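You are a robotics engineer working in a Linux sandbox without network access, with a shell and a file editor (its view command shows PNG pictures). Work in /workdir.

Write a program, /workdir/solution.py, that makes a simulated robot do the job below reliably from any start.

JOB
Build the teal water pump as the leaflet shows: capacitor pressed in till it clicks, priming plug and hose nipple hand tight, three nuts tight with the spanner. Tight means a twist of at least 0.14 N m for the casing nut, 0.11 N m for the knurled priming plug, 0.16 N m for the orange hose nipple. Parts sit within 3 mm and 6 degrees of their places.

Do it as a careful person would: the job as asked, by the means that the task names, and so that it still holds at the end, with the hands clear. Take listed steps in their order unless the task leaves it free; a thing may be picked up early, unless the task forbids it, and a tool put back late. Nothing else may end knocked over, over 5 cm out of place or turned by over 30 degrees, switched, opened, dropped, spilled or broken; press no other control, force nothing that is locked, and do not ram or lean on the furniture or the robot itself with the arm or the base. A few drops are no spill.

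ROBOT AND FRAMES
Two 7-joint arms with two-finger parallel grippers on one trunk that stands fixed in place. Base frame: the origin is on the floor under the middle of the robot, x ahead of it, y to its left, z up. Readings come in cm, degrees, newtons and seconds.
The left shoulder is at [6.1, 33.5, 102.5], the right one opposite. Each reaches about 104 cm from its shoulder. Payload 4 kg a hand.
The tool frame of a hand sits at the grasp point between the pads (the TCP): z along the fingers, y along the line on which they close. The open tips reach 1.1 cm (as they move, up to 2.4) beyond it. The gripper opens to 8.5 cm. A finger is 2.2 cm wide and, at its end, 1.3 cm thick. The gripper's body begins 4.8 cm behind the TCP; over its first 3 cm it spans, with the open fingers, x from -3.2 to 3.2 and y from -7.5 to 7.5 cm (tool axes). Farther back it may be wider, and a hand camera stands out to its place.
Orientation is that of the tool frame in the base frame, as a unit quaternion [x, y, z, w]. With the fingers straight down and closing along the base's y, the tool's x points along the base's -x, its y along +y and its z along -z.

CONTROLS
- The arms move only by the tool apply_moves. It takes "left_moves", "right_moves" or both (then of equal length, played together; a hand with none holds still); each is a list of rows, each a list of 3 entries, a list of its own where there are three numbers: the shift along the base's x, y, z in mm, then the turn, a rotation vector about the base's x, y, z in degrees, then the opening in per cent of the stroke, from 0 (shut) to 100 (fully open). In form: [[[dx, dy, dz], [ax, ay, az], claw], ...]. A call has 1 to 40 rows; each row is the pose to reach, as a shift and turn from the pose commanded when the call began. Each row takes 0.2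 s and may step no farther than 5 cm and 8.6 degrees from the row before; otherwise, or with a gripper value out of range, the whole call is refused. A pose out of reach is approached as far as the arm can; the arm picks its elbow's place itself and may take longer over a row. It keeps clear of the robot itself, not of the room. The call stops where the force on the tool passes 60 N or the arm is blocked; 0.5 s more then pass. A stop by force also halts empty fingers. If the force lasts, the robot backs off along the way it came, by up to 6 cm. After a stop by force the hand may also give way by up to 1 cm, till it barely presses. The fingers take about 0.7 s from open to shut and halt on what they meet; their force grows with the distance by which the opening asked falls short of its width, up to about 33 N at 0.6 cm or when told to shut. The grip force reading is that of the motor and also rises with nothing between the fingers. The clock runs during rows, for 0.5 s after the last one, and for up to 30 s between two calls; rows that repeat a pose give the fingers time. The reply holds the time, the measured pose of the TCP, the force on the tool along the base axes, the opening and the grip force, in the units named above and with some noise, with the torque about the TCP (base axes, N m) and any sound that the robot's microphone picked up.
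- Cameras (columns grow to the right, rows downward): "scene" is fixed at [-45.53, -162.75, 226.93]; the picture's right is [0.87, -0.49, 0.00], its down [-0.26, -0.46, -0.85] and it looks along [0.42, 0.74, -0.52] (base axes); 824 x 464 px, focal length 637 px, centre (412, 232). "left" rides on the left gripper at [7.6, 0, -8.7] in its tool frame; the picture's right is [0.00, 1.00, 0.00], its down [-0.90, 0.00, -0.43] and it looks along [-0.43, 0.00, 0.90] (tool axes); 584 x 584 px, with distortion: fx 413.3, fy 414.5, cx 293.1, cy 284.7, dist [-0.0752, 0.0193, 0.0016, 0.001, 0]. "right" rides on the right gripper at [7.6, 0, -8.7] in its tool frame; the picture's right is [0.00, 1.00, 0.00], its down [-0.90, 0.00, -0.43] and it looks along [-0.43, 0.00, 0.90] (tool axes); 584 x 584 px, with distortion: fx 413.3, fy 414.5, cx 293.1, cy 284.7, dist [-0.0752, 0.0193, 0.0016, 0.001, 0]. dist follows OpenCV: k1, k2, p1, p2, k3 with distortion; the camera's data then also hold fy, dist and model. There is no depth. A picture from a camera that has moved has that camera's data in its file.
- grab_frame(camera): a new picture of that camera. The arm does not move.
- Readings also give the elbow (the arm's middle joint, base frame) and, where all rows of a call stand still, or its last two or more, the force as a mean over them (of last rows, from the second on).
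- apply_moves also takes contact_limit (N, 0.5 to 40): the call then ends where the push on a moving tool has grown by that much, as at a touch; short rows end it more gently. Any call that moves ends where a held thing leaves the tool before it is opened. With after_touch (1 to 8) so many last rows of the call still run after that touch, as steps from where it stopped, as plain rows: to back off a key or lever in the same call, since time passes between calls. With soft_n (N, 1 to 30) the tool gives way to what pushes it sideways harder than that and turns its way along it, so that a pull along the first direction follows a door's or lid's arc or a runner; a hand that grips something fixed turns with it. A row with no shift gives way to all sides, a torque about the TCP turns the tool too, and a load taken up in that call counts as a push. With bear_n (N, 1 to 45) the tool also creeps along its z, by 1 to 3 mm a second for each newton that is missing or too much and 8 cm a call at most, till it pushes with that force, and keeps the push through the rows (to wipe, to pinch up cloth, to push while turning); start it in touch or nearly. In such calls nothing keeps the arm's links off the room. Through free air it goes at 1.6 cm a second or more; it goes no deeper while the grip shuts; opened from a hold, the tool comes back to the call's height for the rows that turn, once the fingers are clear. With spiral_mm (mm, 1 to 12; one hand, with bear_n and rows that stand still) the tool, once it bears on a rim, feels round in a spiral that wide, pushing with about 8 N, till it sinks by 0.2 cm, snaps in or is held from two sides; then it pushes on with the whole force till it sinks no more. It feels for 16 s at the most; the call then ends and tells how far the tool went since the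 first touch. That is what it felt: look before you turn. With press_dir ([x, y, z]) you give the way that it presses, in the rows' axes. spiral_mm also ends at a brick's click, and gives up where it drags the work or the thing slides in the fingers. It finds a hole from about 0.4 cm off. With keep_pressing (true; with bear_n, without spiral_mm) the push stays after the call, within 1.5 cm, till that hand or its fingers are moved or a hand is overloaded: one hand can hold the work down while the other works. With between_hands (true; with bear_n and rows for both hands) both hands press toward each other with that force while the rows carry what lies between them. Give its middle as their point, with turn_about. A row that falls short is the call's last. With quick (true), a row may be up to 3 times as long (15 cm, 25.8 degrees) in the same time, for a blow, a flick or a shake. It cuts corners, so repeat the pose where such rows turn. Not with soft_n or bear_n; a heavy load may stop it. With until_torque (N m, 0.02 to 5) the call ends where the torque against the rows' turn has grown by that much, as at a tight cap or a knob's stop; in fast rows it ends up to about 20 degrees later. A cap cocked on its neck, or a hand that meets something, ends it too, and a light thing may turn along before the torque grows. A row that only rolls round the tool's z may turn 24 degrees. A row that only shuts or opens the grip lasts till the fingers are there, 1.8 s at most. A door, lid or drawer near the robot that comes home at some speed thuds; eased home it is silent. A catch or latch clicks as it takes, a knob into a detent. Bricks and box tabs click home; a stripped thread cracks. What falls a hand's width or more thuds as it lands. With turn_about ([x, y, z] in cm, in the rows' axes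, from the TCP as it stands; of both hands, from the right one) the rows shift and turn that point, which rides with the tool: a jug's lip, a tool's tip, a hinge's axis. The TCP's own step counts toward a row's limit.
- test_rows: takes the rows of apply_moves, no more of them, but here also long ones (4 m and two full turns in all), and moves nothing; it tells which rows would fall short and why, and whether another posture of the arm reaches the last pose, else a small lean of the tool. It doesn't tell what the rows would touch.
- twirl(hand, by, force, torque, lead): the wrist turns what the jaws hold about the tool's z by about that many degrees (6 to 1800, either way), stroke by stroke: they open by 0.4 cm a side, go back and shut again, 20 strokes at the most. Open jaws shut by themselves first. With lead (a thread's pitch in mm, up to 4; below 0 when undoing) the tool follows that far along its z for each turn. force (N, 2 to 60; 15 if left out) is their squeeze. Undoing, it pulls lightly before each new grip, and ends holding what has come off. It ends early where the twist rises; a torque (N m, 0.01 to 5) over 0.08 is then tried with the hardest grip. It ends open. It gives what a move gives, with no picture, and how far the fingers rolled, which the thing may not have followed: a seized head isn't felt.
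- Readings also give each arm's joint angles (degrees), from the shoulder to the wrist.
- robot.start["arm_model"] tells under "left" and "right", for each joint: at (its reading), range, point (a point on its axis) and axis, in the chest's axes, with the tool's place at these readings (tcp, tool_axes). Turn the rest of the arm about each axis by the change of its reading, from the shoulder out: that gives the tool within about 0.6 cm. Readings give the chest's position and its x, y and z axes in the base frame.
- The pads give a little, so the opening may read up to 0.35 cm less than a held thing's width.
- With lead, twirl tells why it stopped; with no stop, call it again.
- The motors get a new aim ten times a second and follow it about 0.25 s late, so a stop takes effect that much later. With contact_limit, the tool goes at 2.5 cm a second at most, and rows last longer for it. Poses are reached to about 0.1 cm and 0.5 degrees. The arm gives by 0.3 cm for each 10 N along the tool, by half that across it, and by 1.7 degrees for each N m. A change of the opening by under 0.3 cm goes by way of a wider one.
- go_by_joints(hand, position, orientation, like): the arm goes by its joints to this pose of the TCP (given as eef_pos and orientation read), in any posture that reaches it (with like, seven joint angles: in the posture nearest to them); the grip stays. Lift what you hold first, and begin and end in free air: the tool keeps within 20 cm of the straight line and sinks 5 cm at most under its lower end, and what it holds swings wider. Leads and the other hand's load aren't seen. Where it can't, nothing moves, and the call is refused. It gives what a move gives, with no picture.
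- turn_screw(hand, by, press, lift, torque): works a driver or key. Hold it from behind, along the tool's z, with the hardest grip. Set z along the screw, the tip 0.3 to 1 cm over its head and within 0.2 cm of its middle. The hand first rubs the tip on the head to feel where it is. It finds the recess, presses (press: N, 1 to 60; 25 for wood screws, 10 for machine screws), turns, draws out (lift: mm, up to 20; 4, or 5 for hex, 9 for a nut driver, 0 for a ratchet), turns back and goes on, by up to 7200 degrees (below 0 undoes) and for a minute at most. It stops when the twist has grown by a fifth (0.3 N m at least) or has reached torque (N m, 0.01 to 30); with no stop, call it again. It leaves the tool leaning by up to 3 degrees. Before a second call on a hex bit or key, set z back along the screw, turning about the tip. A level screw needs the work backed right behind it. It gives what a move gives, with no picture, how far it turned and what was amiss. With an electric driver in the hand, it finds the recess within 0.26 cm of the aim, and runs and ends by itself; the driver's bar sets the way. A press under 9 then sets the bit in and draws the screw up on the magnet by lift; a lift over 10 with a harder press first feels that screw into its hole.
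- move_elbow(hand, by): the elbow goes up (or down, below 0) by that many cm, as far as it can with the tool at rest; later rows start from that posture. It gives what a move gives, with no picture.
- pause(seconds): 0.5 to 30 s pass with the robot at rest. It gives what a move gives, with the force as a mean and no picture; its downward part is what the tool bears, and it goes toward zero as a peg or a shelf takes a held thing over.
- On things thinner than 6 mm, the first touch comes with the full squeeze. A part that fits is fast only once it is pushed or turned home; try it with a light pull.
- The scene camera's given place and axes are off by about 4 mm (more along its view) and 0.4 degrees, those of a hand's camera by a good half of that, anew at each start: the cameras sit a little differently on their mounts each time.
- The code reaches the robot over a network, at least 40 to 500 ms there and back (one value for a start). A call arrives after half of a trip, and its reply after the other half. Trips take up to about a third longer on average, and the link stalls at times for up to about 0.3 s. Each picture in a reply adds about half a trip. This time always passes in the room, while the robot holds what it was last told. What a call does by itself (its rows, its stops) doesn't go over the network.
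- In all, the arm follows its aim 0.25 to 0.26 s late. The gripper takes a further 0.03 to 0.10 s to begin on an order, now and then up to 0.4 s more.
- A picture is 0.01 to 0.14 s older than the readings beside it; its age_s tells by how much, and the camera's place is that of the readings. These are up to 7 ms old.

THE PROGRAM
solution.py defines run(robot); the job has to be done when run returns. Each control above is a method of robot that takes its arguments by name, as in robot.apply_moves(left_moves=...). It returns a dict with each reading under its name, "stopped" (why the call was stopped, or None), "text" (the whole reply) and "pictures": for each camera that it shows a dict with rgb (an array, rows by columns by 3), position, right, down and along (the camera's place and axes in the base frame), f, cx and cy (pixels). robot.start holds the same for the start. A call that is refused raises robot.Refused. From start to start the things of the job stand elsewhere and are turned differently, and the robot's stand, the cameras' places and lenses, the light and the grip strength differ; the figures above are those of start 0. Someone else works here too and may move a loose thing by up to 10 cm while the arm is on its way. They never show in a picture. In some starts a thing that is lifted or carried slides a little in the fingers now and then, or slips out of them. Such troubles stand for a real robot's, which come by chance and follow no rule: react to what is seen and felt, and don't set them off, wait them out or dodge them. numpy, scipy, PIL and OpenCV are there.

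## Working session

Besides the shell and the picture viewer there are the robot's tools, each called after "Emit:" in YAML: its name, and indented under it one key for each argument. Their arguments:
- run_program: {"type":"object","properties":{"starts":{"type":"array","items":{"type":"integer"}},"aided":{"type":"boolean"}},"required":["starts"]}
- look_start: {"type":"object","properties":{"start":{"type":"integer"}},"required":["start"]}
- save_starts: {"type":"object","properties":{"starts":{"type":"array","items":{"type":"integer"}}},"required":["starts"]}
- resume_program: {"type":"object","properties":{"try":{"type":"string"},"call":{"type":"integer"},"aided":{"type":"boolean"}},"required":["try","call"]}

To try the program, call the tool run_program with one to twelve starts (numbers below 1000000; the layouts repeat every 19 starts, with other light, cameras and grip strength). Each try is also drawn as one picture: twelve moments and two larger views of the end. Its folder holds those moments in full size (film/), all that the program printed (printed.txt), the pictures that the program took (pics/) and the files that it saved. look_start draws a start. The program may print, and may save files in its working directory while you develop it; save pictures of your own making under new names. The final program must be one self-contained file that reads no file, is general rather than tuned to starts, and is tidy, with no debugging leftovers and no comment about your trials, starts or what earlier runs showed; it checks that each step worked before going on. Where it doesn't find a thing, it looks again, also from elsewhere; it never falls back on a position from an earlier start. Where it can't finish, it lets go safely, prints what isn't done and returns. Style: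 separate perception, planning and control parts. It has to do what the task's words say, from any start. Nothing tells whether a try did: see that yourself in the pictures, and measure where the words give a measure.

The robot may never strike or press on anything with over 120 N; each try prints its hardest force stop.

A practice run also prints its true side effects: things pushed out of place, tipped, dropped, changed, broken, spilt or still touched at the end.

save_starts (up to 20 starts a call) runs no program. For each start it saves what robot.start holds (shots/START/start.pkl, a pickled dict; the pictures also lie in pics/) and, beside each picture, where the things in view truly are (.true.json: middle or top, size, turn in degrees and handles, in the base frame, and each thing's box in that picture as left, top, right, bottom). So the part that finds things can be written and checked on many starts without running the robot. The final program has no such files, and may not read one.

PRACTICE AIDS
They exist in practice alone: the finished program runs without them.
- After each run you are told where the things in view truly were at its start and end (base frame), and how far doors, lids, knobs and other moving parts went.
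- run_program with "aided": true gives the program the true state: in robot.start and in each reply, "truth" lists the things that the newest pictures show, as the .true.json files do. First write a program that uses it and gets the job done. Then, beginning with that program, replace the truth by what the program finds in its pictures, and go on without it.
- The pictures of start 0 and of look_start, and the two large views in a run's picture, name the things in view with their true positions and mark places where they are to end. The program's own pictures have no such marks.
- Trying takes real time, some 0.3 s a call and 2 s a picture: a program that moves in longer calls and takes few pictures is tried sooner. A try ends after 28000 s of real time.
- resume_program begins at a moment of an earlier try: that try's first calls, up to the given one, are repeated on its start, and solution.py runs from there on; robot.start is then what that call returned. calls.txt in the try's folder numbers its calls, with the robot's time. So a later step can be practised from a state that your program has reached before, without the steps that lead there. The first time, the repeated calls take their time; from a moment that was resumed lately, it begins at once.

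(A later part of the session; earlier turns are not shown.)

```bash
cd /workdir; cat dev/src/40_plan.py dev/src/50_arm.py
```

```text
# ======================================================================================
# Planning
# ======================================================================================

CAMERA_AT = np.array([7.6, 0.0, -8.7])
CAMERA_LOOK = unit([-0.43, 0.0, 0.903])
LEVEL_TILT = 25.5           # at this lean of the hand its camera looks straight down
HAND_BODY = ((-3.8, 3.8), (-3.8, 3.8), (-14.0, -4.8))
HAND_CAMERA = ((5.0, 10.0), (-2.2, 2.2), (-11.5, -7.5))
HAND_WRIST = ((-5.0, 5.0), (-5.0, 5.0), (-35.0, -16.0))
WRIST_BACK = 30.95
WRIST_REACH = 72.3
WRIST_LEFT = 56.3           # farther left the forearm would meet the wall


def view_pose(target, distance, yaw=0.0, tilt=LEVEL_TILT):
    """The hand's pose from which its camera looks at a point."""
    axes = hand_axes(yaw, tilt)
    return frame(target - axes @ (distance * CAMERA_LOOK + CAMERA_AT), axes)


def pinch(point, width, yaw, tilt, depth):
    """The hand's pose with a point between the pads, so far behind the tips."""
    axes = hand_axes(yaw, tilt)
    return frame(point - axes[:, 2] * (tip_reach(width) - depth), axes)


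def hand_points(pose, opening):
    return place(pose, np.vstack([box_points(box, 4) for box in (*finger_boxes(opening), HAND_BODY, HAND_CAMERA)]))


@dataclass
class Grip:
    """Where the fingers take a part: its width there, and the height of the tips' lowest corner."""
    width: float
    low: float
    tilt: float = 0.0
    depth: float = 0.4      # how far behind the tips the pads cross the part's axis
    spare: float = 1.6      # how much wider the fingers open to reach round it
    offset: tuple = (0, 0)  # of the fingers from the part's axis: toward the camera, and to the left
    yaw: float = 0.0        # of the hand on the part
    period: float = 0.0     # the turn after which the same grip fits again; 0 for any

    def pose(self, foot, yaw, tilt=None):
        tilt = self.tilt if tilt is None else tilt
        height = self.low + self.depth * np.cos(np.radians(tilt)) + 1.1 * np.sin(np.radians(abs(tilt)))
        return pinch(foot + turn(UP, yaw) @ [*self.offset, height], self.width, yaw, tilt, self.depth)

    def yaws(self, pose):
        if not self.period:
            return np.arange(-90.0, 91.0, 5.0)
        return wrap(yaw_of(pose) + self.yaw + np.arange(0, 360, self.period))


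@dataclass
class Seat:
    """Where a part goes, in the housing's frame."""
    part: Part
    grip: Grip
    foot: np.ndarray        # where its foot ends
    entry: float            # the height of its foot where it begins to go on
    period: float = 0.0     # the turn after which it fits again; 0 for any
    look: Part = None       # how the pump looks from then on, if that changes
    reach: float = 0.0      # if not 0, the height down to which its foot is carried
    slack: float = 0.3      # how far short of that it may stop
    twist: float = 0.0      # for a screwed fitting, the torque to give it


CUP_GRIP = Grip(3.68, 3.9, 28, 0.95, 1.8)
SPANNER_GRIP = Grip(1.35, -0.3, spare=1.05, offset=(-7.6, 0), yaw=180, period=360)

CAPACITOR_SEAT = Seat(CAPACITOR, Grip(3.0, 3.1, 25, 1.1), CUP * [1, 1, 0] + UP * 4.3, CUP[2])
ROTOR_SEAT = Seat(ROTOR, Grip(1.2, 9.4, 28, 1.6, 2.0), UP * 3.0, 9.8)
BEARING_SEAT = Seat(BEARING, Grip(3.2, 0.15), UP * 11.2, SHAFT_TOP)
SHIELD_SEAT = Seat(SHIELD, Grip(4.15, 2.13), UP * 10.8, SHAFT_TOP, 120, SHIELDED)
GASKET_SEAT = Seat(GASKET, Grip(1.0, -0.45, spare=0.7, offset=(0, -4.0), yaw=-90, period=360),
                   UP * 12.4, 13.9, look=GASKETED, reach=14.15)
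SEAL_SEAT = Seat(SEAL, Grip(2.4, 0.3), UP * 13.4, SHAFT_TOP)
IMPELLER_SEAT = Seat(IMPELLER, Grip(5.85, 0.08, spare=1.35, yaw=-6.5, period=60), UP * 14.8, SHAFT_TOP, 360)
CASING_SEAT = Seat(CASING, Grip(3.5, 4.55, 22, 0.55), UP * 12.58, STUD_TOP + 0.15, 360, CLOSED)
PLUG_SEAT = Seat(PLUG, Grip(2.2, 1.05), PLUG_PORT + UP * 11.8, 17.55, reach=17.3, slack=0.6, twist=0.17)
NIPPLE_SEAT = Seat(NIPPLE, Grip(3.3, 1.2), NIPPLE_PORT + UP * 11.78, 18.75, reach=18.45, slack=0.6, twist=0.23)

NUT_FOOT = 13.58
NUT_SEATS = {angle: Seat(NUT, Grip(1.3, 0.1, spare=1.0, period=60), polar(STUD_CIRCLE, angle, NUT_FOOT),
                         STUD_TOP, 180, reach=14.33, slack=0.42) for angle in STUD_ANGLES}
NUT_OFFSET = 0.6            # the pads stand this far outward of a nut that they turn, to clear the casing
NUT_STROKE = 60.0
NUT_STROKES = 36            # from the start of the thread to the seat
NUT_SHUT, NUT_LOOSE = 0.9, 1.9
NUT_TWIST = 0.26
SPANNER_PLAY = 12.0         # how far the spanner turns on a nut that is already tight
SPANNER_ROOM = {0.0: (-80, 112), 120.0: (-112, 112), -120.0: (-112, 80)}   # from a stud's outward line
FITTING_LEAD = 0.17
FIRST_TURN = 130.0          # that starts a fitting's thread
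LIFT_SPARE = 1.5            # how much wider than a fallen part the fingers open

STACKING_PLACE = upright((73.5, 30.3, 0), 0.0)
SCREWING_PLACE = upright((69.9, 36.5, 0), -66.0)
PARKING_PLACE = np.array([52.0, 30.0, 28.0])
TOW_PIVOT = np.array([1.7, 0.0, 0.0])
TOW_TURN = 36.0


def clearance(pose, opening, obstacles):
    """How far the hand stays from things given as points with all below them solid."""
    near = obstacles[np.linalg.norm((obstacles - pose[:3, 3])[:, :2], axis=1) < 14]
    apart = hand_points(pose, opening)[:, None] - near
    return float(np.maximum(np.linalg.norm(apart[..., :2], axis=2), apart[..., 2]).min(initial=9.0))


def choose_grasp(kinematics, grip, pose, obstacles, goal=None, period=0.0, shun=()):
    """The hand's yaw and lean for taking a part, so that it can also be brought to a goal.

    shun: grasps at which the fingers have met something.
    """
    foot, options = pose[:3, 3], []
    heading = kinematics.heading(foot) if period else max(0.0, kinematics.heading(foot))
    for lean in (0, 6, 12, 20):
        tilt = grip.tilt + lean
        for yaw in grip.yaws(pose):
            level = grip.pose(foot, yaw, tilt)
            grasp, opening = tipping(pose) @ level, grip.width + grip.spare
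            poses = [raised(grasp, 4)]
            cost = 2000 * lean + wrap(yaw - heading * bool(tilt)) ** 2
            cost += 2e4 * (hand_points(level, opening)[:, 2].min() - hand_points(grasp, opening)[:, 2].min())
            if goal is not None and period:
                carried = upright(goal[:3, 3], yaw_of(pose) + wrap(yaw_of(goal) - yaw_of(pose), period))
                poses.append(raised(carried @ inverse(pose) @ grasp, 3))
                cost += yaw_of(poses[1]) ** 2
            if all(kinematics.reaches(p) and abs(yaw_of(p)) < 125 for p in poses):
                cost += 1e5 * max(0.0, 0.6 - clearance(grasp, opening, obstacles))
                cost += 1e4 * sum(abs(wrap(yaw - yaw_of(other), 180)) < 30 for other in shun)
                options.append((cost, yaw, tilt))
        if options and min(options)[0] < 2000 * (lean + 6):
            break
    if not options:
        raise Failed("it lies out of the arm's reach")
    return min(options)[1:]


class Ground:
    """How high things stand on the bench: holders wherever no mat shows, the known things, and the walls."""

    def __init__(self, maps, bodies, bench):
        bare = np.any([is_mat(image) & clear for image, clear in maps], 0)
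        heights = np.where(cv2.medianBlur(bare.astype(np.uint8), 5), 0.0, 1.5)
        for points in bodies:
            hull = cv2.convexHull(self.cells(points)[:, ::-1].astype(np.int32))
            patch = cv2.fillConvexPoly(np.zeros_like(heights), hull, points[:, 2].max() - bench)
            heights = np.maximum(heights, cv2.dilate(patch, np.ones((7, 7))))
        heights[MAP_XS > 88.0] = heights[:, MAP_YS > 60.0] = 99.0
        self.bench, self.tops = bench, bench + heights

    @staticmethod
    def cells(points):
        cells = np.round((points[..., :2] - [MAP_XS[0], MAP_YS[0]]) / MAP_STEP).astype(int)
        return np.clip(cells, 0, [len(MAP_XS) - 1, len(MAP_YS) - 1])

    def overlap(self, points):
        """How deep points reach into things, summed."""
        cells = self.cells(points)
        return np.clip(self.tops[cells[..., 0], cells[..., 1]] + 0.1 - points[..., 2], 0, 2).sum(-1)


@dataclass
class Lift:
    """A way to take a fallen part, and the lean of the hand that sets it down again."""
    grasp: np.ndarray
    width: float
    tilt: float
    cost: float

    def points(self, pose):
        return np.vstack([hand_points(pose, self.width + LIFT_SPARE), place(pose, box_points(HAND_WRIST, 5))])


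def waist(part, pose):
    """The middle of a part's thickest piece, and its width."""
    radius, low, high = max(part.solid.cylinders)
    return place(pose, UP * (low + high) / 2), 2 * radius


def lifts(part, pose):
    """Ways to turn a fallen part: upright if the hand can lean that far, else only onto its side."""
    (point, width), axis = waist(part, pose), pose[:3, 2]
    tipping_angle = np.degrees(np.arctan2(part.solid.cylinders[0][0], part.height / 2))
    settles = tipping_angle - 8 if tipping_angle > 45 else 0.0      # from this lean it drops onto its foot
    ends = ((0, settles, 0), (90, 0, 40), (-90, 0, 40))
    period = 180 if part.solid.reversible else 360
    yaws = np.arange(-150, 151, 30) if axis[2] < -0.9 else bearing_of(axis) + np.array([0, 180])
    for yaw, tilt, depth in itertools.product(yaws, (-35, -28, -14, 0, 14, 28, 45, 62), (1.0, 0.6, 0.25)):
        lean = np.degrees(np.arctan2(axis @ polar(1, yaw), axis[2]))
        for (end, slack, cost), turns in itertools.product(ends, (-period, 0, period)):
            needed = tilt + lean + turns - end
            setting = np.clip(np.clip(needed, -28, 62), needed - slack, needed + slack)
            if -35 <= setting <= 78 and not (end and part is IMPELLER):
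                cost += max(0, setting - 62) + 0.1 * (abs(tilt) + abs(needed - setting)) - 4 * depth
                yield Lift(pinch(point, width, yaw, tilt, depth), width, setting, cost)
    if abs(axis[2]) < 0.45 and 2 < part.height < 6.5:
        for side, tilt, depth in itertools.product((90, -90), (-20, 0, 20), (0.8, 0.3)):
            grasp = pinch(place(pose, UP * part.height / 2), part.height, bearing_of(axis) + side, tilt, depth)
            yield Lift(grasp, part.height, tilt, 50 + 0.1 * abs(tilt) - 4 * depth)


def choose_lift(kinematics, part, pose, ground, shun):
    """The best way to take a fallen part; shun: grasps at which the fingers have met something."""
    def cost(lift):
        again = sum(np.linalg.norm(turn_between(lift.grasp, grasp)) < 12 for grasp in shun)
        return lift.cost + 60 * again + 8 * ground.overlap(lift.points(lift.grasp))

    options = [lift for lift in lifts(part, pose)
               if hand_points(lift.grasp, lift.width)[:, 2].min() > ground.bench + 0.05]
    for lift in sorted(options, key=cost):
        if kinematics.can_descend(lift.grasp):
            return lift
    raise Failed("it lies out of the arm's reach")


def choose_spot(kinematics, part, pose, lift, ground):
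    """The hand's pose that sets a lifted part down on the bare mat, with room to take it up again."""
    spots = np.array(list(itertools.product(np.arange(51, 80, 1.5), np.arange(4, 56, 1.5), [ground.bench])))
    options = []
    for yaw in range(-140, 141, 20):
        hand = frame(rotation=hand_axes(yaw, lift.tilt))
        rest = hand @ inverse(lift.grasp) @ pose
        (point, width), edges = waist(part, rest), place(rest, part.solid.edges.points)
        origin = np.r_[point[:2], edges[:, 2].min()]
        hand, point, edges = shifted(hand, -origin), point - origin, edges - origin
        lying = 80 < lean_of(rest) < 100
        again = pinch(point, width, bearing_of(rest[:3, 2]) * lying, -28 * lying, 0.3)
        if abs(yaw_of(again)) > 150:
            continue
        points = np.vstack([lift.points(hand), lift.points(again), edges, ring(part.radius + 0.8, 0.2).points])
        for spot, overlap in zip(spots, ground.overlap(points + spots[:, None])):
            if kinematics.reaches(shifted(again, spot + 5 * UP)):
                cost = 8 * overlap + 0.03 * abs(yaw) + 0.1 * gap(frame(spot), pose)
                options.append((cost, shifted(hand, spot)))
    for _, hand in sorted(options, key=lambda option: option[0])[:300]:
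        if kinematics.can_descend(hand):
            return hand
    raise Failed("there is no room to set it down")


def standoff(pose, distance):
    """A pose short of another from which the camera sees past the held part."""
    yaw = yaw_of(pose)
    back = shifted(pose, polar(-distance, yaw, 1.5))
    return turned(back, -15 if lean_of(pose) > 168 else 0, back[:3, 3], polar(1, yaw + 90))


def arc(pose, centre, start, end, rows, opening):
    """Waypoints that turn the hand about an upright axis."""
    return [(turned(pose, start + (end - start) * (k + 1) / rows, centre), opening) for k in range(rows)]


def nut_hand(centre, outward):
    """The hand's pose at the start of a stroke on a nut, with its tips just over the casing's ear."""
    grip = Grip(1.3, NUT_FOOT + 0.16, offset=(NUT_OFFSET if abs(wrap(outward)) < 90 else -NUT_OFFSET, 0))
    return grip.pose(centre, wrap(outward, 180) + NUT_STROKE / 2)


def nut_stroke(start, centre, done=0.0, rows=3):
    """Waypoints that turn a nut, with a light push onto its thread."""
    return arc(raised(start, -0.04), centre, -done, -NUT_STROKE, rows, NUT_SHUT)


def nut_regrip(start, centre):
    """Waypoints that open the fingers, turn them back and shut them on the next pair of flats."""
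    back = arc(start, centre, -NUT_STROKE, 0, 3, NUT_LOOSE)
    return [(nut_stroke(start, centre)[-1][0], NUT_LOOSE), *back, back[-1], (start, NUT_SHUT)]


def tow_path(start, goal):
    """Poses of the pump while it is drawn by its cup like a trailer: swivel, roll, swivel."""
    goal = upright([*goal[:2, 3], start[2, 3]], yaw_of(goal))
    first, last = place(start, TOW_PIVOT), place(goal, TOW_PIVOT)
    heading = yaw_of(start) + wrap(bearing_of(first - last) - yaw_of(start), 180)
    corners = [start, goal]
    if abs(place(inverse(start), last)[1]) > 1.6:
        corners[1:1] = [upright(pivot - turn(UP, heading) @ TOW_PIVOT, heading) for pivot in (first, last)]
    poses = []
    for a, b in zip(corners, corners[1:]):
        count = 1 + int(np.linalg.norm(place(b, CUP) - place(a, CUP)) / 0.5)
        poses += [between(a, b, (k + 1) / count) for k in range(count)]
    return list(itertools.takewhile(lambda p: abs(wrap(yaw_of(p) - yaw_of(start))) <= TOW_TURN, poses))[:37]


def stands_at(pump, goal):
    """Whether the pump stands near enough to a working place."""
    x, y = (pump - goal)[:2, 3]
    return -0.8 < x < 0.7 and abs(y) < 2.2 and abs(wrap(yaw_of(pump) - yaw_of(goal))) < 5.5


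def spanner_sweep(kinematics, pump, angle):
    """The directions of the handle, first and last, between which a nut can be turned."""
    outward = yaw_of(pump) + angle
    centre = place(pump, polar(STUD_CIRCLE, angle, STUD_TOP + 1.0))
    low, high = SPANNER_ROOM[angle]
    runs = [[]]
    for handle in outward + np.arange(high, low - 1, -2.0):
        pose = SPANNER_GRIP.pose(centre, handle + 180)
        if kinematics.reaches(pose) and abs(yaw_of(pose)) < 106:
            runs[-1].append(handle)
        elif runs[-1]:
            runs.append([])
    handles = max(runs, key=len)
    if len(handles) < 31:
        raise Failed("there is no room for the spanner")
    sweeps = [(handles[k], handles[min(k + 35, len(handles) - 1)]) for k in range(max(1, len(handles) - 35))]
    return min(sweeps, key=lambda sweep: abs(wrap(np.mean(sweep) + 180)))


def between(start, end, share):
    rotation = Rotation.from_rotvec(turn_between(start, end) * share, degrees=True).as_matrix()
    return frame(start[:3, 3] + share * (end[:3, 3] - start[:3, 3]), rotation @ start[:3, :3])


class Kinematics:
    """The arm's chain of joints, to choose postures with the elbow up and inboard."""

    def __init__(self, model, chest):
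        self.rest, self.range = np.array(model["at"]), np.array(model["range"])
        self.points, self.axes = np.array(model["point"]) + chest, unit(model["axis"])
        self.tool = frame(np.array(model["tcp"]) + chest, np.array(model["tool_axes"]).T)
        self.shoulder = self.points[1]

    def forward(self, angles):
        rotations = Rotation.from_rotvec(self.axes * (angles - self.rest)[:, None], degrees=True).as_matrix()
        link, points, axes = np.eye(4), [], []
        for point, axis, rotation in zip(self.points, self.axes, rotations):
            points.append(place(link, point))
            axes.append(link[:3, :3] @ axis)
            link = link @ frame(point - rotation @ point, rotation)
        return link @ self.tool, np.array(points), np.array(axes)

    def correction(self, angles, pose, joints):
        """The least change of some joints that brings the tool to a pose, and the miss before it."""
        tool, points, axes = self.forward(angles)
        miss = np.r_[pose[:3, 3] - tool[:3, 3], 30 * np.radians(turn_between(tool, pose))]
        jacobian = np.c_[np.cross(axes, tool[:3, 3] - points), 30 * axes].T * joints
        step = np.degrees(jacobian.T @ np.linalg.solve(jacobian @ jacobian.T + 2 * np.eye(6), miss))
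        return step * min(1, 20 / (np.abs(step).max() + 1e-9)), np.abs(miss).max()

    def solve(self, pose, swivel):
        angles = np.array([0, 45, swivel, 60, 0, 60, np.clip(-yaw_of(pose), -165, 165)], float)
        for _ in range(80):
            step, miss = self.correction(angles, pose, np.arange(7) != 2)
            if miss < 0.05:
                return angles
            angles = np.clip(angles + step, self.range[:, 0] + 2, self.range[:, 1] - 2)
        return None

    def elbow_swing(self, angles, poses):
        """How far the elbow gets outboard of the shoulder while the tool goes through the poses."""
        here, points, _ = self.forward(angles)
        widest = points[3, 1]
        for pose in poses:
            count = 1 + int(np.linalg.norm(turn_between(here, pose)) / 5 + np.linalg.norm((pose - here)[:3, 3]) / 2)
            for k in range(count):
                angles = angles + self.correction(angles, between(here, pose, (k + 1) / count), 1)[0]
            here = pose
            widest = max(widest, self.forward(angles)[1][3, 1])
        return widest - self.shoulder[1]

    def posture(self, pose, ahead=()):
        """Joint angles for a pose that keep the elbow inboard, also through the poses ahead."""
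        for swivel in range(10, 80, 10):
            angles = self.solve(pose, swivel)
            if angles is not None and self.elbow_swing(angles, ahead) < 3.0:
                return angles
        return None

    def can_descend(self, pose):
        """Whether the hand gets straight down to a pose, with the wrist bent."""
        angles = self.posture(raised(pose, 4), [pose]) if self.reaches(raised(pose, 4)) else None
        return angles is not None and abs(angles[5]) > 15 and abs(angles[6]) < 165

    def reaches(self, pose):
        wrist = place(pose, [0, 0, -WRIST_BACK])
        return np.linalg.norm(wrist - self.shoulder) < WRIST_REACH and wrist[1] < WRIST_LEFT

    def heading(self, point):
        return bearing_of(point - self.shoulder)

    def within_reach(self, pose):
        """The pose, drawn off the wall and toward the shoulder on its level as far as needed."""
        pose = shifted(pose, [0, min(0.0, WRIST_LEFT - 0.01 - place(pose, [0, 0, -WRIST_BACK])[1]), 0])
        for _ in range(200):
            if self.reaches(pose):
                break
            pose = shifted(pose, polar(-0.2, self.heading(place(pose, [0, 0, -WRIST_BACK]))))
        return pose


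# ======================================================================================
# Control
# ======================================================================================

STROKE = 8.5
ELBOW_ROOM = 8.0


class Arm:
    """The left arm, moved by absolute poses."""

    def __init__(self, robot):
        self.robot = robot
        self.kinematics = Kinematics(robot.start["arm_model"]["left"],
                                     np.array(robot.start["chest position"]))
        self.mount = np.eye(4)
        self.opening = STROKE
        self.heard = ""
        self.load = 0.0
        self.read(robot.start)
        self.aim = self.pose

    def read(self, reply):
        self.reply = reply
        self.pose = frame(reply["left_eef_pos"], Rotation.from_quat(reply["left_orientation"]).as_matrix())
        self.width = reply["left_width"]
        self.angles = np.array(reply["left_joint angles"])
        self.force = np.array(reply.get("left_mean force", reply["left_force"]))
        self.torque = np.array(reply["left_wrist_torque"])
        self.stopped = reply["stopped"]
        self.heard += reply["text"]
        return self.stopped

    def call(self, control, goal=None, **arguments):
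        """Runs a control, keeps track of the commanded pose, and notices a lost load."""
        stopped = self.read(getattr(self.robot, control)(**arguments))
        if goal is not None and stopped and "row's line" in stopped:
            way = goal[:3, 3] - self.aim[:3, 3]
            share = (self.pose - self.aim)[:3, 3] @ way / max(way @ way, 1e-9)
            self.aim = between(self.aim, goal, np.clip(share, 0, 1))
        elif goal is not None and not stopped and np.linalg.norm((goal - self.pose)[:3, 3]) < 1.0:
            self.aim = goal
        elif control != "pause":
            self.aim = self.pose
        if self.load and (self.width < 0.6 * self.load or "left the tool" in (stopped or "")):
            self.load = 0.0
            raise Dropped("it slipped out of the fingers")
        if "left the tool" in (stopped or ""):
            raise Failed("a move was cut short")
        return stopped

    def play(self, steps, **options):
        """Runs rows given as (shift, turn, opening) from the commanded pose."""
        rows = [[[float(v) for v in np.multiply(shift, 10)], [float(v) for v in rotation],
                 float(np.clip(100 * opening / STROKE, 0, 100))] for shift, rotation, opening in steps]
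        poses = [frame(self.aim[:3, 3] + shift,
                       Rotation.from_rotvec(rotation, degrees=True).as_matrix() @ self.aim[:3, :3])
                 for shift, rotation, _ in steps]
        room = max(ELBOW_ROOM, self.kinematics.elbow_swing(self.angles, []) + 2)
        if self.kinematics.elbow_swing(self.angles, poses) > room:
            raise Failed("the elbow would swing out too far")
        self.opening = steps[-1][2]
        return self.call("apply_moves", poses[-1], left_moves=rows, **options)

    def step(self, shift=(0, 0, 0), rotation=(0, 0, 0), pace=3.0, spin=6.0, hold=0, opening=None, **options):
        """Shifts and turns the hand in a straight line, by at most pace and spin a row."""
        shift, rotation = np.array(shift, float), np.array(rotation, float)
        opening = self.opening if opening is None else opening
        count = int(np.ceil(max(np.linalg.norm(shift) / pace, np.linalg.norm(rotation) / spin, 1e-6)))
        count = min(count, 40 - hold)
        shares = [min(1, (k + 1) / count) for k in range(count + hold)]
        return self.play([(shift * s, rotation * s, opening) for s in shares], **options)

    def move(self, pose, **options):
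        return self.step(pose[:3, 3] - self.aim[:3, 3], turn_between(self.aim, pose), **options)

    def follow(self, waypoints, **options):
        """Runs through (pose, opening) pairs, one to a row."""
        return self.play([(pose[:3, 3] - self.aim[:3, 3], turn_between(self.aim, pose), opening)
                          for pose, opening in waypoints], **options)

    def orbit(self, centre, angle, hold=0):
        """Turns the hand about an upright axis."""
        waypoints = arc(self.aim, centre, 0, angle, 1 + int(abs(angle) / 6), self.opening)
        return self.follow(waypoints + waypoints[-1:] * hold)

    def settle(self, pose, within=0.04, tries=6):
        """Moves to a pose and works off the error that the joints' friction leaves."""
        self.move(pose, pace=1.5, hold=3)
        for _ in range(tries):
            miss, twist = pose[:3, 3] - self.pose[:3, 3], turn_between(self.pose, pose)
            if self.stopped or (np.linalg.norm(miss * [1, 1, 0.5]) < within and np.linalg.norm(twist) < 0.4):
                break
            self.step(0.6 * miss, twist if np.linalg.norm(twist) > 0.3 else 0 * twist, hold=3)

    def swing(self, pose, ahead=()):
        """Goes to a pose in free air by the joints, which also renews the posture."""
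        angles = self.kinematics.posture(pose, ahead)
        if angles is None:
            raise Failed("a place is out of the arm's reach")
        if self.call("go_by_joints", pose, hand="left", position=pose[:3, 3].tolist(), like=angles.tolist(),
                     orientation=Rotation.from_matrix(pose[:3, :3]).as_quat().tolist()):
            raise Failed("the arm met something on its way")

    def travel(self, pose, clear, ahead=()):
        """Goes up to the clear height, across, and down to the pose."""
        def aloft(at):
            return self.kinematics.within_reach(raised(at, max(0.0, clear - at[2, 3])))

        if self.pose[2, 3] < clear - 0.5:
            self.move(aloft(self.pose))
        self.swing(aloft(pose), [pose, *ahead])
        if np.linalg.norm(self.pose[:3, 3] - pose[:3, 3]) > 0.3:
            self.move(pose, pace=0.5, contact_limit=12)
        if self.stopped:
            raise Failed("the hand met something on its way")

    def lower(self, depth, force, pace=0.1):
        """Goes straight down; tells whether it touched something."""
        return self.step(-UP * depth, pace=pace, contact_limit=force)

    def feel(self, force):
        """Presses down, feels round in a small spiral for the way in, and pushes on."""
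        row = [[0, 0, 0], [0, 0, 0], 100 * self.opening / STROKE]
        self.call("apply_moves", left_moves=[row] * 3, bear_n=force, spiral_mm=2.5, press_dir=[0, 0, -1])

    def grip(self, opening):
        self.load = 0.0
        self.step(opening=opening, hold=1)
        return self.width

    def twist(self, centre):
        """The torque with which the hand turns a thing clockwise about an upright axis."""
        return float(self.torque[2] + np.cross(self.pose[:3, 3] - centre, self.force)[2] / 100)

    def wait(self, seconds=0.5):
        self.call("pause", seconds=seconds)

    def look(self):
        self.wait()
        picture = self.robot.grab_frame(camera="left")["pictures"]["left"]
        return View(picture, self.pose, self.width, self.mount)
```

```bash
cd /workdir; sed -n 1,400p dev/src/60_job.py
```

```text
# ======================================================================================
# The job
# ======================================================================================

BENCH_GUESS = 74.0
WORK_AREA = (46.0, 91.0, -4.0, 62.0)
LEVEL_VIEWS = ((54, 42, 36, 0, 25), (70, 44, 36, 0, 25), (68, 14, 36, 0, 25), (52, 14, 32, 0, 25))
SLANTED_VIEWS = ((66, 24, 37, -65, 15), (60, 30, 37, 0, 0), (66, 30, 37, 60, 15), (76, 32, 34, 0, 55))
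LOOSE = (HOUSING, CASING, SHIELD, GASKET, IMPELLER, ROTOR, SPANNER, BEARING, NIPPLE, CAPACITOR, SEAL, PLUG)
LIKELY = 0.3                # an outline's score that confirms a thing where it is expected


@dataclass(eq=False)
class Thing:
    """A loose part: where it was last seen lying and, while it is carried, its pose in the hand."""
    part: Part
    pose: np.ndarray = None
    held: np.ndarray = None
    near: np.ndarray = None     # where it was lost from sight
    home: np.ndarray = None     # where it is put back
    shun: tuple = ()            # poses of the hand at which the fingers met something beside it


class Job:
    def __init__(self, robot):
        self.arm = Arm(robot)
        self.bench = BENCH_GUESS
        self.things = [Thing(part) for part in (*LOOSE, NUT, NUT, NUT)]
        self.pump = None
        self.look = HOUSING             # how the pump looks by now
        self.height = ROTOR.rest + ROTOR.height
        self.carried = None
        self.maps = {}                  # of the bench as it was found
        self.key = 0.0                  # the turn of the shaft's flat in the housing
        self.strokes = 0                # made on the nut in work
        self.spanner_turns = []
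        self.threaded = False           # whether the fitting in work has taken its thread

    # ---------------------------------------------------------------- finding things

    def thing(self, part):
        return next(thing for thing in self.things if thing.part is part)

    def clear(self, hang=2.6):
        """The height at which the tool passes over everything with so much hanging below it."""
        return self.bench + self.height + 1.5 + hang

    def sweep(self, stations):
        views = []
        for x, y, distance, yaw, tilt in stations:
            pose = view_pose(np.array([x, y, self.bench]), distance, yaw, tilt)
            self.arm.travel(self.arm.kinematics.within_reach(pose), self.clear())
            views.append(self.arm.look())
        return views

    def taken(self, thing, core=5.0):
        """Places that belong to other things, each with its radius."""
        places = [(other.pose, other.part.radius) for other in self.things
                  if other is not thing and other.pose is not None]
        if self.pump is None:
            return places
        studs = [(frame(self.stud(angle)), 1.0) for angle in STUD_ANGLES if thing.part is NUT]
        return places + studs + [(self.pump, core)]

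    def pump_bodies(self):
        if self.pump is None:
            return []
        bodies = [(FINS + STUDS + ring(1.5, self.height)).points, CAPACITOR.body * [1.2, 1.2, 1] + CAPACITOR_SEAT.foot]
        bodies += [np.r_[CASING.body, OUTLET.points] + CASING_SEAT.foot] if self.look is CLOSED else []
        return [place(self.pump, points) for points in bodies]

    def bodies(self, thing):
        """Everything that is known but one thing, each as points whose hull holds it."""
        return self.pump_bodies() + [place(other.pose, other.part.body) for other in self.things
                                     if other is not thing and other.pose is not None]

    def survey(self):
        """Calibrates the camera and finds the bench and the parts on it."""
        arm = self.arm
        arm.robot.go_by_joints(hand="right", position=[37, -35, 108], orientation=[0, 1, 0, 0])
        level, slanted = self.sweep(LEVEL_VIEWS), self.sweep(SLANTED_VIEWS)
        arm.mount = calibrate(level + slanted)
        for view in level + slanted:
            view.correct(arm.mount)
        heights = []
        for thing in self.things:
            found = detect(level, thing.part, self.bench + thing.part.rest, WORK_AREA, self.taken(thing), rise=0.3)
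            if found and found[0][1] > thing.part.sure:
                thing.pose = found[0][0]
                heights.append(thing.pose[2, 3] - thing.part.rest)
        if not heights:
            raise Failed("no part of the pump is to be seen")
        self.bench = float(np.median(heights))
        for thing in self.things:
            if thing.pose is not None:
                thing.pose[2, 3] = self.bench + thing.part.rest
        for stations, views in ((LEVEL_VIEWS, level), (SLANTED_VIEWS, slanted)):
            self.maps[stations] = [bench_map(view, self.bench) for view in views]
        housing = self.thing(HOUSING)
        self.pump = self.search(housing) if housing.pose is None else housing.pose
        self.things.remove(housing)

    def leads(self, thing):
        """Points where a lost thing may rest: where it was lost, where something like it shows, or on the pump."""
        part, taken = thing.part, self.taken(thing)
        if thing.near is not None and (self.pump is None or gap(thing.near, self.pump) > 6.0):
            yield np.r_[thing.near[:2, 3], self.bench]
        for stations in (LEVEL_VIEWS, SLANTED_VIEWS):
            views = self.sweep(stations)
            found = [fit for rest in {part.rest, 0.0} for fit in detect(views, part, self.bench + rest, WORK_AREA, taken)]
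            found = [(np.r_[pose[:2, 3], self.bench], score) for pose, score in sorted(found, key=lambda fit: -fit[1])]
            yield from [point for point, score in found[:2] if score > part.sure]
            maps = [bench_map(without(view, self.bodies(thing)), self.bench) for view in views]
            yield from novelties(maps, self.maps[stations], part, self.bench)[:10]
            yield from [point for point, score in found[:2] if score > 0.2]
            if self.pump is not None and stations is LEVEL_VIEWS:
                views = self.look_round(self.pump[:3, 3] + UP * (self.height - 3), 26)
                found = [fit for rise in np.arange(6.0, self.height + 0.5) for fit in
                         detect(views, part, self.bench + rise, around(self.pump, 9.0), self.hidden(thing), 1, 0.6)]
                yield from [pose[:3, 3] - UP for pose, score in sorted(found, key=lambda fit: -fit[1])[:2] if score > 0.2]

    def hidden(self, thing):
        """Places where something else would pass for a thing."""
        return self.taken(thing, 1.5 if thing.part.colour == "grey" else 0.0)

    def look_round(self, point, distance):
        """Three pictures of a place, from above and from the sides that the pump doesn't hide."""
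        arm, views = self.arm, []
        away = 180.0 if self.pump is None else bearing_of(point - self.pump[:3, 3])
        obstacles = np.vstack([point, *self.bodies(None)])
        for offset in (polar(1, away), polar(distance / 3, away - 70), polar(distance / 3, away + 70)):
            pose = view_pose(np.minimum(point + offset, [86, 53, 999]), distance)
            while clearance(arm.kinematics.within_reach(pose), STROKE, obstacles) < 2.5:
                pose = raised(pose, 1.0)
            arm.travel(arm.kinematics.within_reach(pose), self.clear())
            views.append(without(arm.look(), self.pump_bodies()[:1] if point[2] < self.bench + 4 else []))
        return views

    def search(self, thing):
        """The pose of a lost thing, whichever way up it rests."""
        part, seen, best = thing.part, [], (None, 0.0)
        self.arm.grip(STROKE)
        for point in self.leads(thing):
            if all(np.linalg.norm(point - other) > 1.2 + 0.3 * part.extent for other in seen):
                seen.append(point)
                views = self.look_round(point, 16.5 + max(part.extent, part.height / 2))
                best = max(best, study(views, part, point, self.hidden(thing)), key=lambda fit: fit[1])
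                if best[1] > part.sure or (best[1] > LIKELY and len(seen) > 3):
                    return best[0]
        if best[1] > 0.25:
            return best[0]
        raise Failed(f"the {part.name} is not to be found")

    def lose(self, thing, near):
        if thing.near is None or gap(near, thing.near) > 1.0:
            thing.shun = ()
        thing.pose, thing.near = None, near

    def spot(self, thing):
        """Renews a thing's pose from close by."""
        view, was, part = self.arm.look(), thing.pose, thing.part
        if lean_of(was) > 0.1:
            found = [refine([view], part.outline, was, (0.3, 0.3, 0, 0, 0, 3 * bool(part.period)))]
        else:
            found = detect([view], part, was[2, 3], around(was, 1.0), count=2)
        if found and found[0][1] > LIKELY:
            pose = found[0][0]
            spin = wrap(yaw_of(pose) - yaw_of(was), part.period) if part.period else 0.0
            thing.pose = frame(pose[:3, 3], turn(UP, spin) @ was[:3, :3])
            if gap(pose, was) < 0.6:
                return view
        else:
            self.lose(thing, was)
        raise Failed("it was not where it had been")

    def sight_pump(self, view):
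        """Renews the pump's pose from a picture; if it isn't where it was, finds it anew."""
        if self.carried:
            view = past(view, self.carried.part, self.carried.held)
        pose, score = refine([view], self.look.outline, self.pump, (0.4, 0.4, 0, 0, 0, 3))
        if score < LIKELY:
            self.find_pump()
            raise Failed("the pump was not where it had been")
        self.pump = pose

    def find_pump(self, *looks):
        """Finds the pump round its last place, as it has looked so far or in other ways."""
        arm, thing = self.arm, self.carried
        for yaw, distance in ((0, 22), (-30, 28), (30, 28)):
            pose = view_pose(self.pump[:3, 3] + UP * self.height, distance, yaw)
            if thing:
                pose = shifted(pose, polar(-8.0, yaw + 60 * (thing.part is SPANNER)))
            arm.travel(arm.kinematics.within_reach(pose), self.clear(self.hang()))
            view = past(arm.look(), thing.part, thing.held) if thing else arm.look()
            for look in (self.look, *looks):
                found = detect([view], look, self.bench, around(self.pump, 13.0), count=3)
                if found and found[0][1] > LIKELY:
                    pose = found[0][0]
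                    options = [turned(pose, a, pose[:3, 3]) for a in np.arange(0, 360, look.period)]
                    pose = min(options, key=lambda option: abs(wrap(yaw_of(option) - yaw_of(self.pump))))
                    self.pump = refine([view], look.outline, pose, (0.3, 0.3, 0, 0, 0, 2))[0]
                    return
        raise Failed("the pump is not to be found")

    def overview(self, *looks):
        """A picture of the pump from straight above, between the open fingers; renews its pose."""
        arm = self.arm
        for _ in range(2):
            pose = view_pose(self.pump[:3, 3] + UP * self.height, 17, yaw_of(self.pump) / 2)
            arm.travel(arm.kinematics.within_reach(pose), self.clear())
            arm.grip(STROKE)
            view = arm.look()
            for look in (*looks, self.look):
                pose, score = refine([view], look.outline, self.pump, (0.4, 0.4, 0, 0, 0, 3))
                if score > LIKELY:
                    self.pump = pose
                    return view
            self.find_pump(*looks)
        raise Failed("the pump doesn't show clearly")

    # ---------------------------------------------------------------- handling

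    def hang(self):
        """How far below the tool point the fingers or their load reach."""
        return max(2.6, -(self.arm.pose[:3, :3] @ self.carried.held[:3, 3])[2]) if self.carried else 2.6

    def fetch(self, thing, grip, goal=None, period=0.0):
        """Takes a thing up from where it lies, with a grip that will also do at a goal."""
        arm, part = self.arm, thing.part
        if thing.pose is None:
            self.recover(thing)
        if part is IMPELLER:
            self.find_flat(thing)
        if part is GASKET and (lean_of(thing.pose) > 0.1 or thing.pose[2, 3] < self.bench + part.rest - 0.4):
            grip = replace(grip, period=0)
        obstacles = np.vstack(self.bodies(thing))
        yaw, tilt = choose_grasp(arm.kinematics, grip, thing.pose, obstacles, goal, period, thing.shun)
        foot, tipped = thing.pose[:3, 3], tipping(thing.pose)
        if not part.period:
            thing.pose = tipped @ upright(foot, yaw - grip.yaw)
        on_part = inverse(thing.pose) @ tipped @ grip.pose(foot, yaw, tilt)
        above = max(0.0, part.height - grip.low) + 0.8
        arm.travel(arm.kinematics.within_reach(thing.pose @ raised(on_part, above + 2.7)), self.clear(),
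                   [thing.pose @ on_part])
        arm.grip(grip.width + grip.spare)
        self.spot(thing)
        if arm.move(thing.pose @ raised(on_part, above), pace=0.5, contact_limit=6):
            thing.shun += (thing.pose @ on_part,)
            raise Failed("the fingers met something")
        self.take(thing, thing.pose, thing.pose @ on_part, grip.width, 0.25 + max(0.0, -grip.low))
        self.check_hold(arm.look())

    def take(self, thing, pose, grasp, width, short):
        """Goes down round a thing, shuts the fingers and lifts it; they may stop so far short of the grasp."""
        arm, opening = self.arm, self.arm.opening
        touched = arm.move(grasp, pace=0.25, contact_limit=5)
        if arm.pose[2, 3] > grasp[2, 3] + short:
            thing.shun += (grasp,)
            raise Failed("the fingers met something")
        if not touched:
            arm.settle(grasp, 0.06, 2)
        if abs(arm.grip(0.0) - width) > 0.4:
            arm.grip(opening)
            thing.shun += (grasp,)
            raise Failed("the fingers did not close on it")
        thing.held, self.carried, arm.load = inverse(arm.pose) @ pose, thing, arm.width
        if thing.home is None or thing.part is not SPANNER:
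            thing.home = pose
        arm.step(UP * 3.0, pace=1.0)

    def recover(self, thing):
        """Finds a lost thing, and stands it up again if it has fallen over."""
        for _ in range(5):
            pose = self.search(thing)
            if lean_of(pose) < LEANING:
                thing.pose = pose
                return
            self.lose(thing, frame(waist(thing.part, pose)[0]))
            self.turn_over(thing, pose)
        raise Failed("it doesn't stay upright")

    def turn_over(self, thing, pose):
        """Takes a fallen part and sets it down upright, or at least so that it can be stood up next."""
        arm, part = self.arm, thing.part
        ground = Ground([bench_map(view, self.bench) for view in self.sweep(LEVEL_VIEWS)], self.bodies(thing), self.bench)
        lift = choose_lift(arm.kinematics, part, pose, ground, thing.shun)
        spot = choose_spot(arm.kinematics, part, pose, lift, ground)
        arm.grip(lift.width + LIFT_SPARE)
        arm.travel(raised(lift.grasp, 4.0), self.clear(9.0), [lift.grasp])
        self.take(thing, pose, lift.grasp, lift.width, 0.5)
        arm.travel(raised(spot, 3.0), self.clear(9.0), [spot])
        arm.settle(raised(spot, 1.2), 0.1, 2)
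        arm.lower(2.0, 3, 0.08)
        self.part_with()
        arm.grip(lift.width + LIFT_SPARE)
        arm.step(UP * 4.0, pace=0.5)

    def check_hold(self, view):
        thing = self.carried
        held, score = in_hand(view, thing.part, thing.held)
        if score > 0.2:
            thing.held = held

    def holding(self, pose):
        """The hand's pose that gives the carried thing this pose."""
        return pose @ inverse(self.carried.held)

    def foot_height(self):
        """Of the carried thing, over the bench."""
        return (self.arm.pose @ self.carried.held)[2, 3] - self.bench

    def release(self):
        self.carried = None
        self.arm.grip(self.arm.width + 0.7)

    def part_with(self):
        """Notes that the carried thing is no longer in the hand, and where that was."""
        thing = self.carried
        self.lose(thing, self.arm.pose @ thing.held @ frame(UP * min(thing.part.height / 2, 4.2)))
        self.carried, self.arm.load = None, 0.0

    def withdraw(self):
        """Takes the hand straight up, off whatever it is at."""
        arm = self.arm
        rise = self.clear(self.hang()) - arm.pose[2, 3]
        if rise > 0.5:
            arm.move(arm.kinematics.within_reach(raised(arm.aim, min(rise, 4.0))), pace=1.5)

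    def put_back(self):
        """Sets the carried thing down where it was taken from."""
        arm, thing = self.arm, self.carried
        arm.travel(arm.kinematics.within_reach(self.holding(raised(thing.home, 3.0))), self.clear(self.hang()))
        if not self.holds_fallen():
            self.check_hold(arm.look())
        arm.settle(self.holding(raised(thing.home, 1.2)), 0.06, 3)
        arm.lower(1.2 if thing.part is SPANNER else 1.5, 5)
        if self.holds_fallen():
            self.part_with()
        else:
            thing.pose = thing.home
        self.release()
        self.withdraw()

    def holds_fallen(self):
        return self.carried is not None and lean_of(self.carried.home) > LEANING

    def attempt(self, label, action, *arguments, tries=9):
        """Runs a step, and again after a mishap; every other time with a fresh grip."""
        for count in range(tries):
            try:
                if count:
                    self.withdraw()
                    if self.holds_fallen() or (self.carried and count % 2 == 0):
                        self.put_back()
                return action(*arguments)
            except (Failed, self.arm.robot.Refused) as trouble:
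                print(f"{label}: {trouble}")
                if isinstance(trouble, Dropped):
                    self.part_with()
        raise Failed(label)

    # ---------------------------------------------------------------- moving the pump

    def tow(self, goal):
        """Draws the pump by its cup to where the hand can work on it from straight above."""
        arm = self.arm
        for _ in range(5):
            if stands_at(self.pump, goal):
                return
            if self.carried:
                self.put_back()
            route = tow_path(self.pump, goal)
            lag = np.clip(-0.15 * (yaw_of(self.pump) + yaw_of(route[-1])), -15, 15)

            def at_cup(pump):
                return CUP_GRIP.pose(place(pump, CUP * [1, 1, 0]), yaw_of(pump) + lag)

            ahead = [at_cup(pump) for pump in (self.pump, *route[::4], route[-1])]
            arm.travel(ahead[0] @ frame((0, 0, -7)), self.clear(), ahead)
            arm.grip(CUP_GRIP.width + CUP_GRIP.spare)
            self.sight_pump(arm.look())
            route = tow_path(self.pump, goal)
            if arm.move(at_cup(self.pump), pace=0.5, contact_limit=10):
                raise Failed("the fingers met something at the cup")
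            if abs(arm.grip(0.0) - CUP_GRIP.width) < 0.4:
                arm.follow([(at_cup(pump), 0.0) for pump in route + route[-1:] * 2])
                self.pump = route[-1]
            arm.grip(CUP_GRIP.width + CUP_GRIP.spare)
            self.find_pump()
        raise Failed("the pump doesn't follow to its working place")

    # ---------------------------------------------------------------- stacking

    def bring(self, seat, key):
        """Carries a part over its seat; gives its pose there for a height of its foot.

        key: its turn in the housing, if that matters.
        """
        arm, part = self.arm, seat.part
        yaw = yaw_of(arm.pose @ self.carried.held)
```

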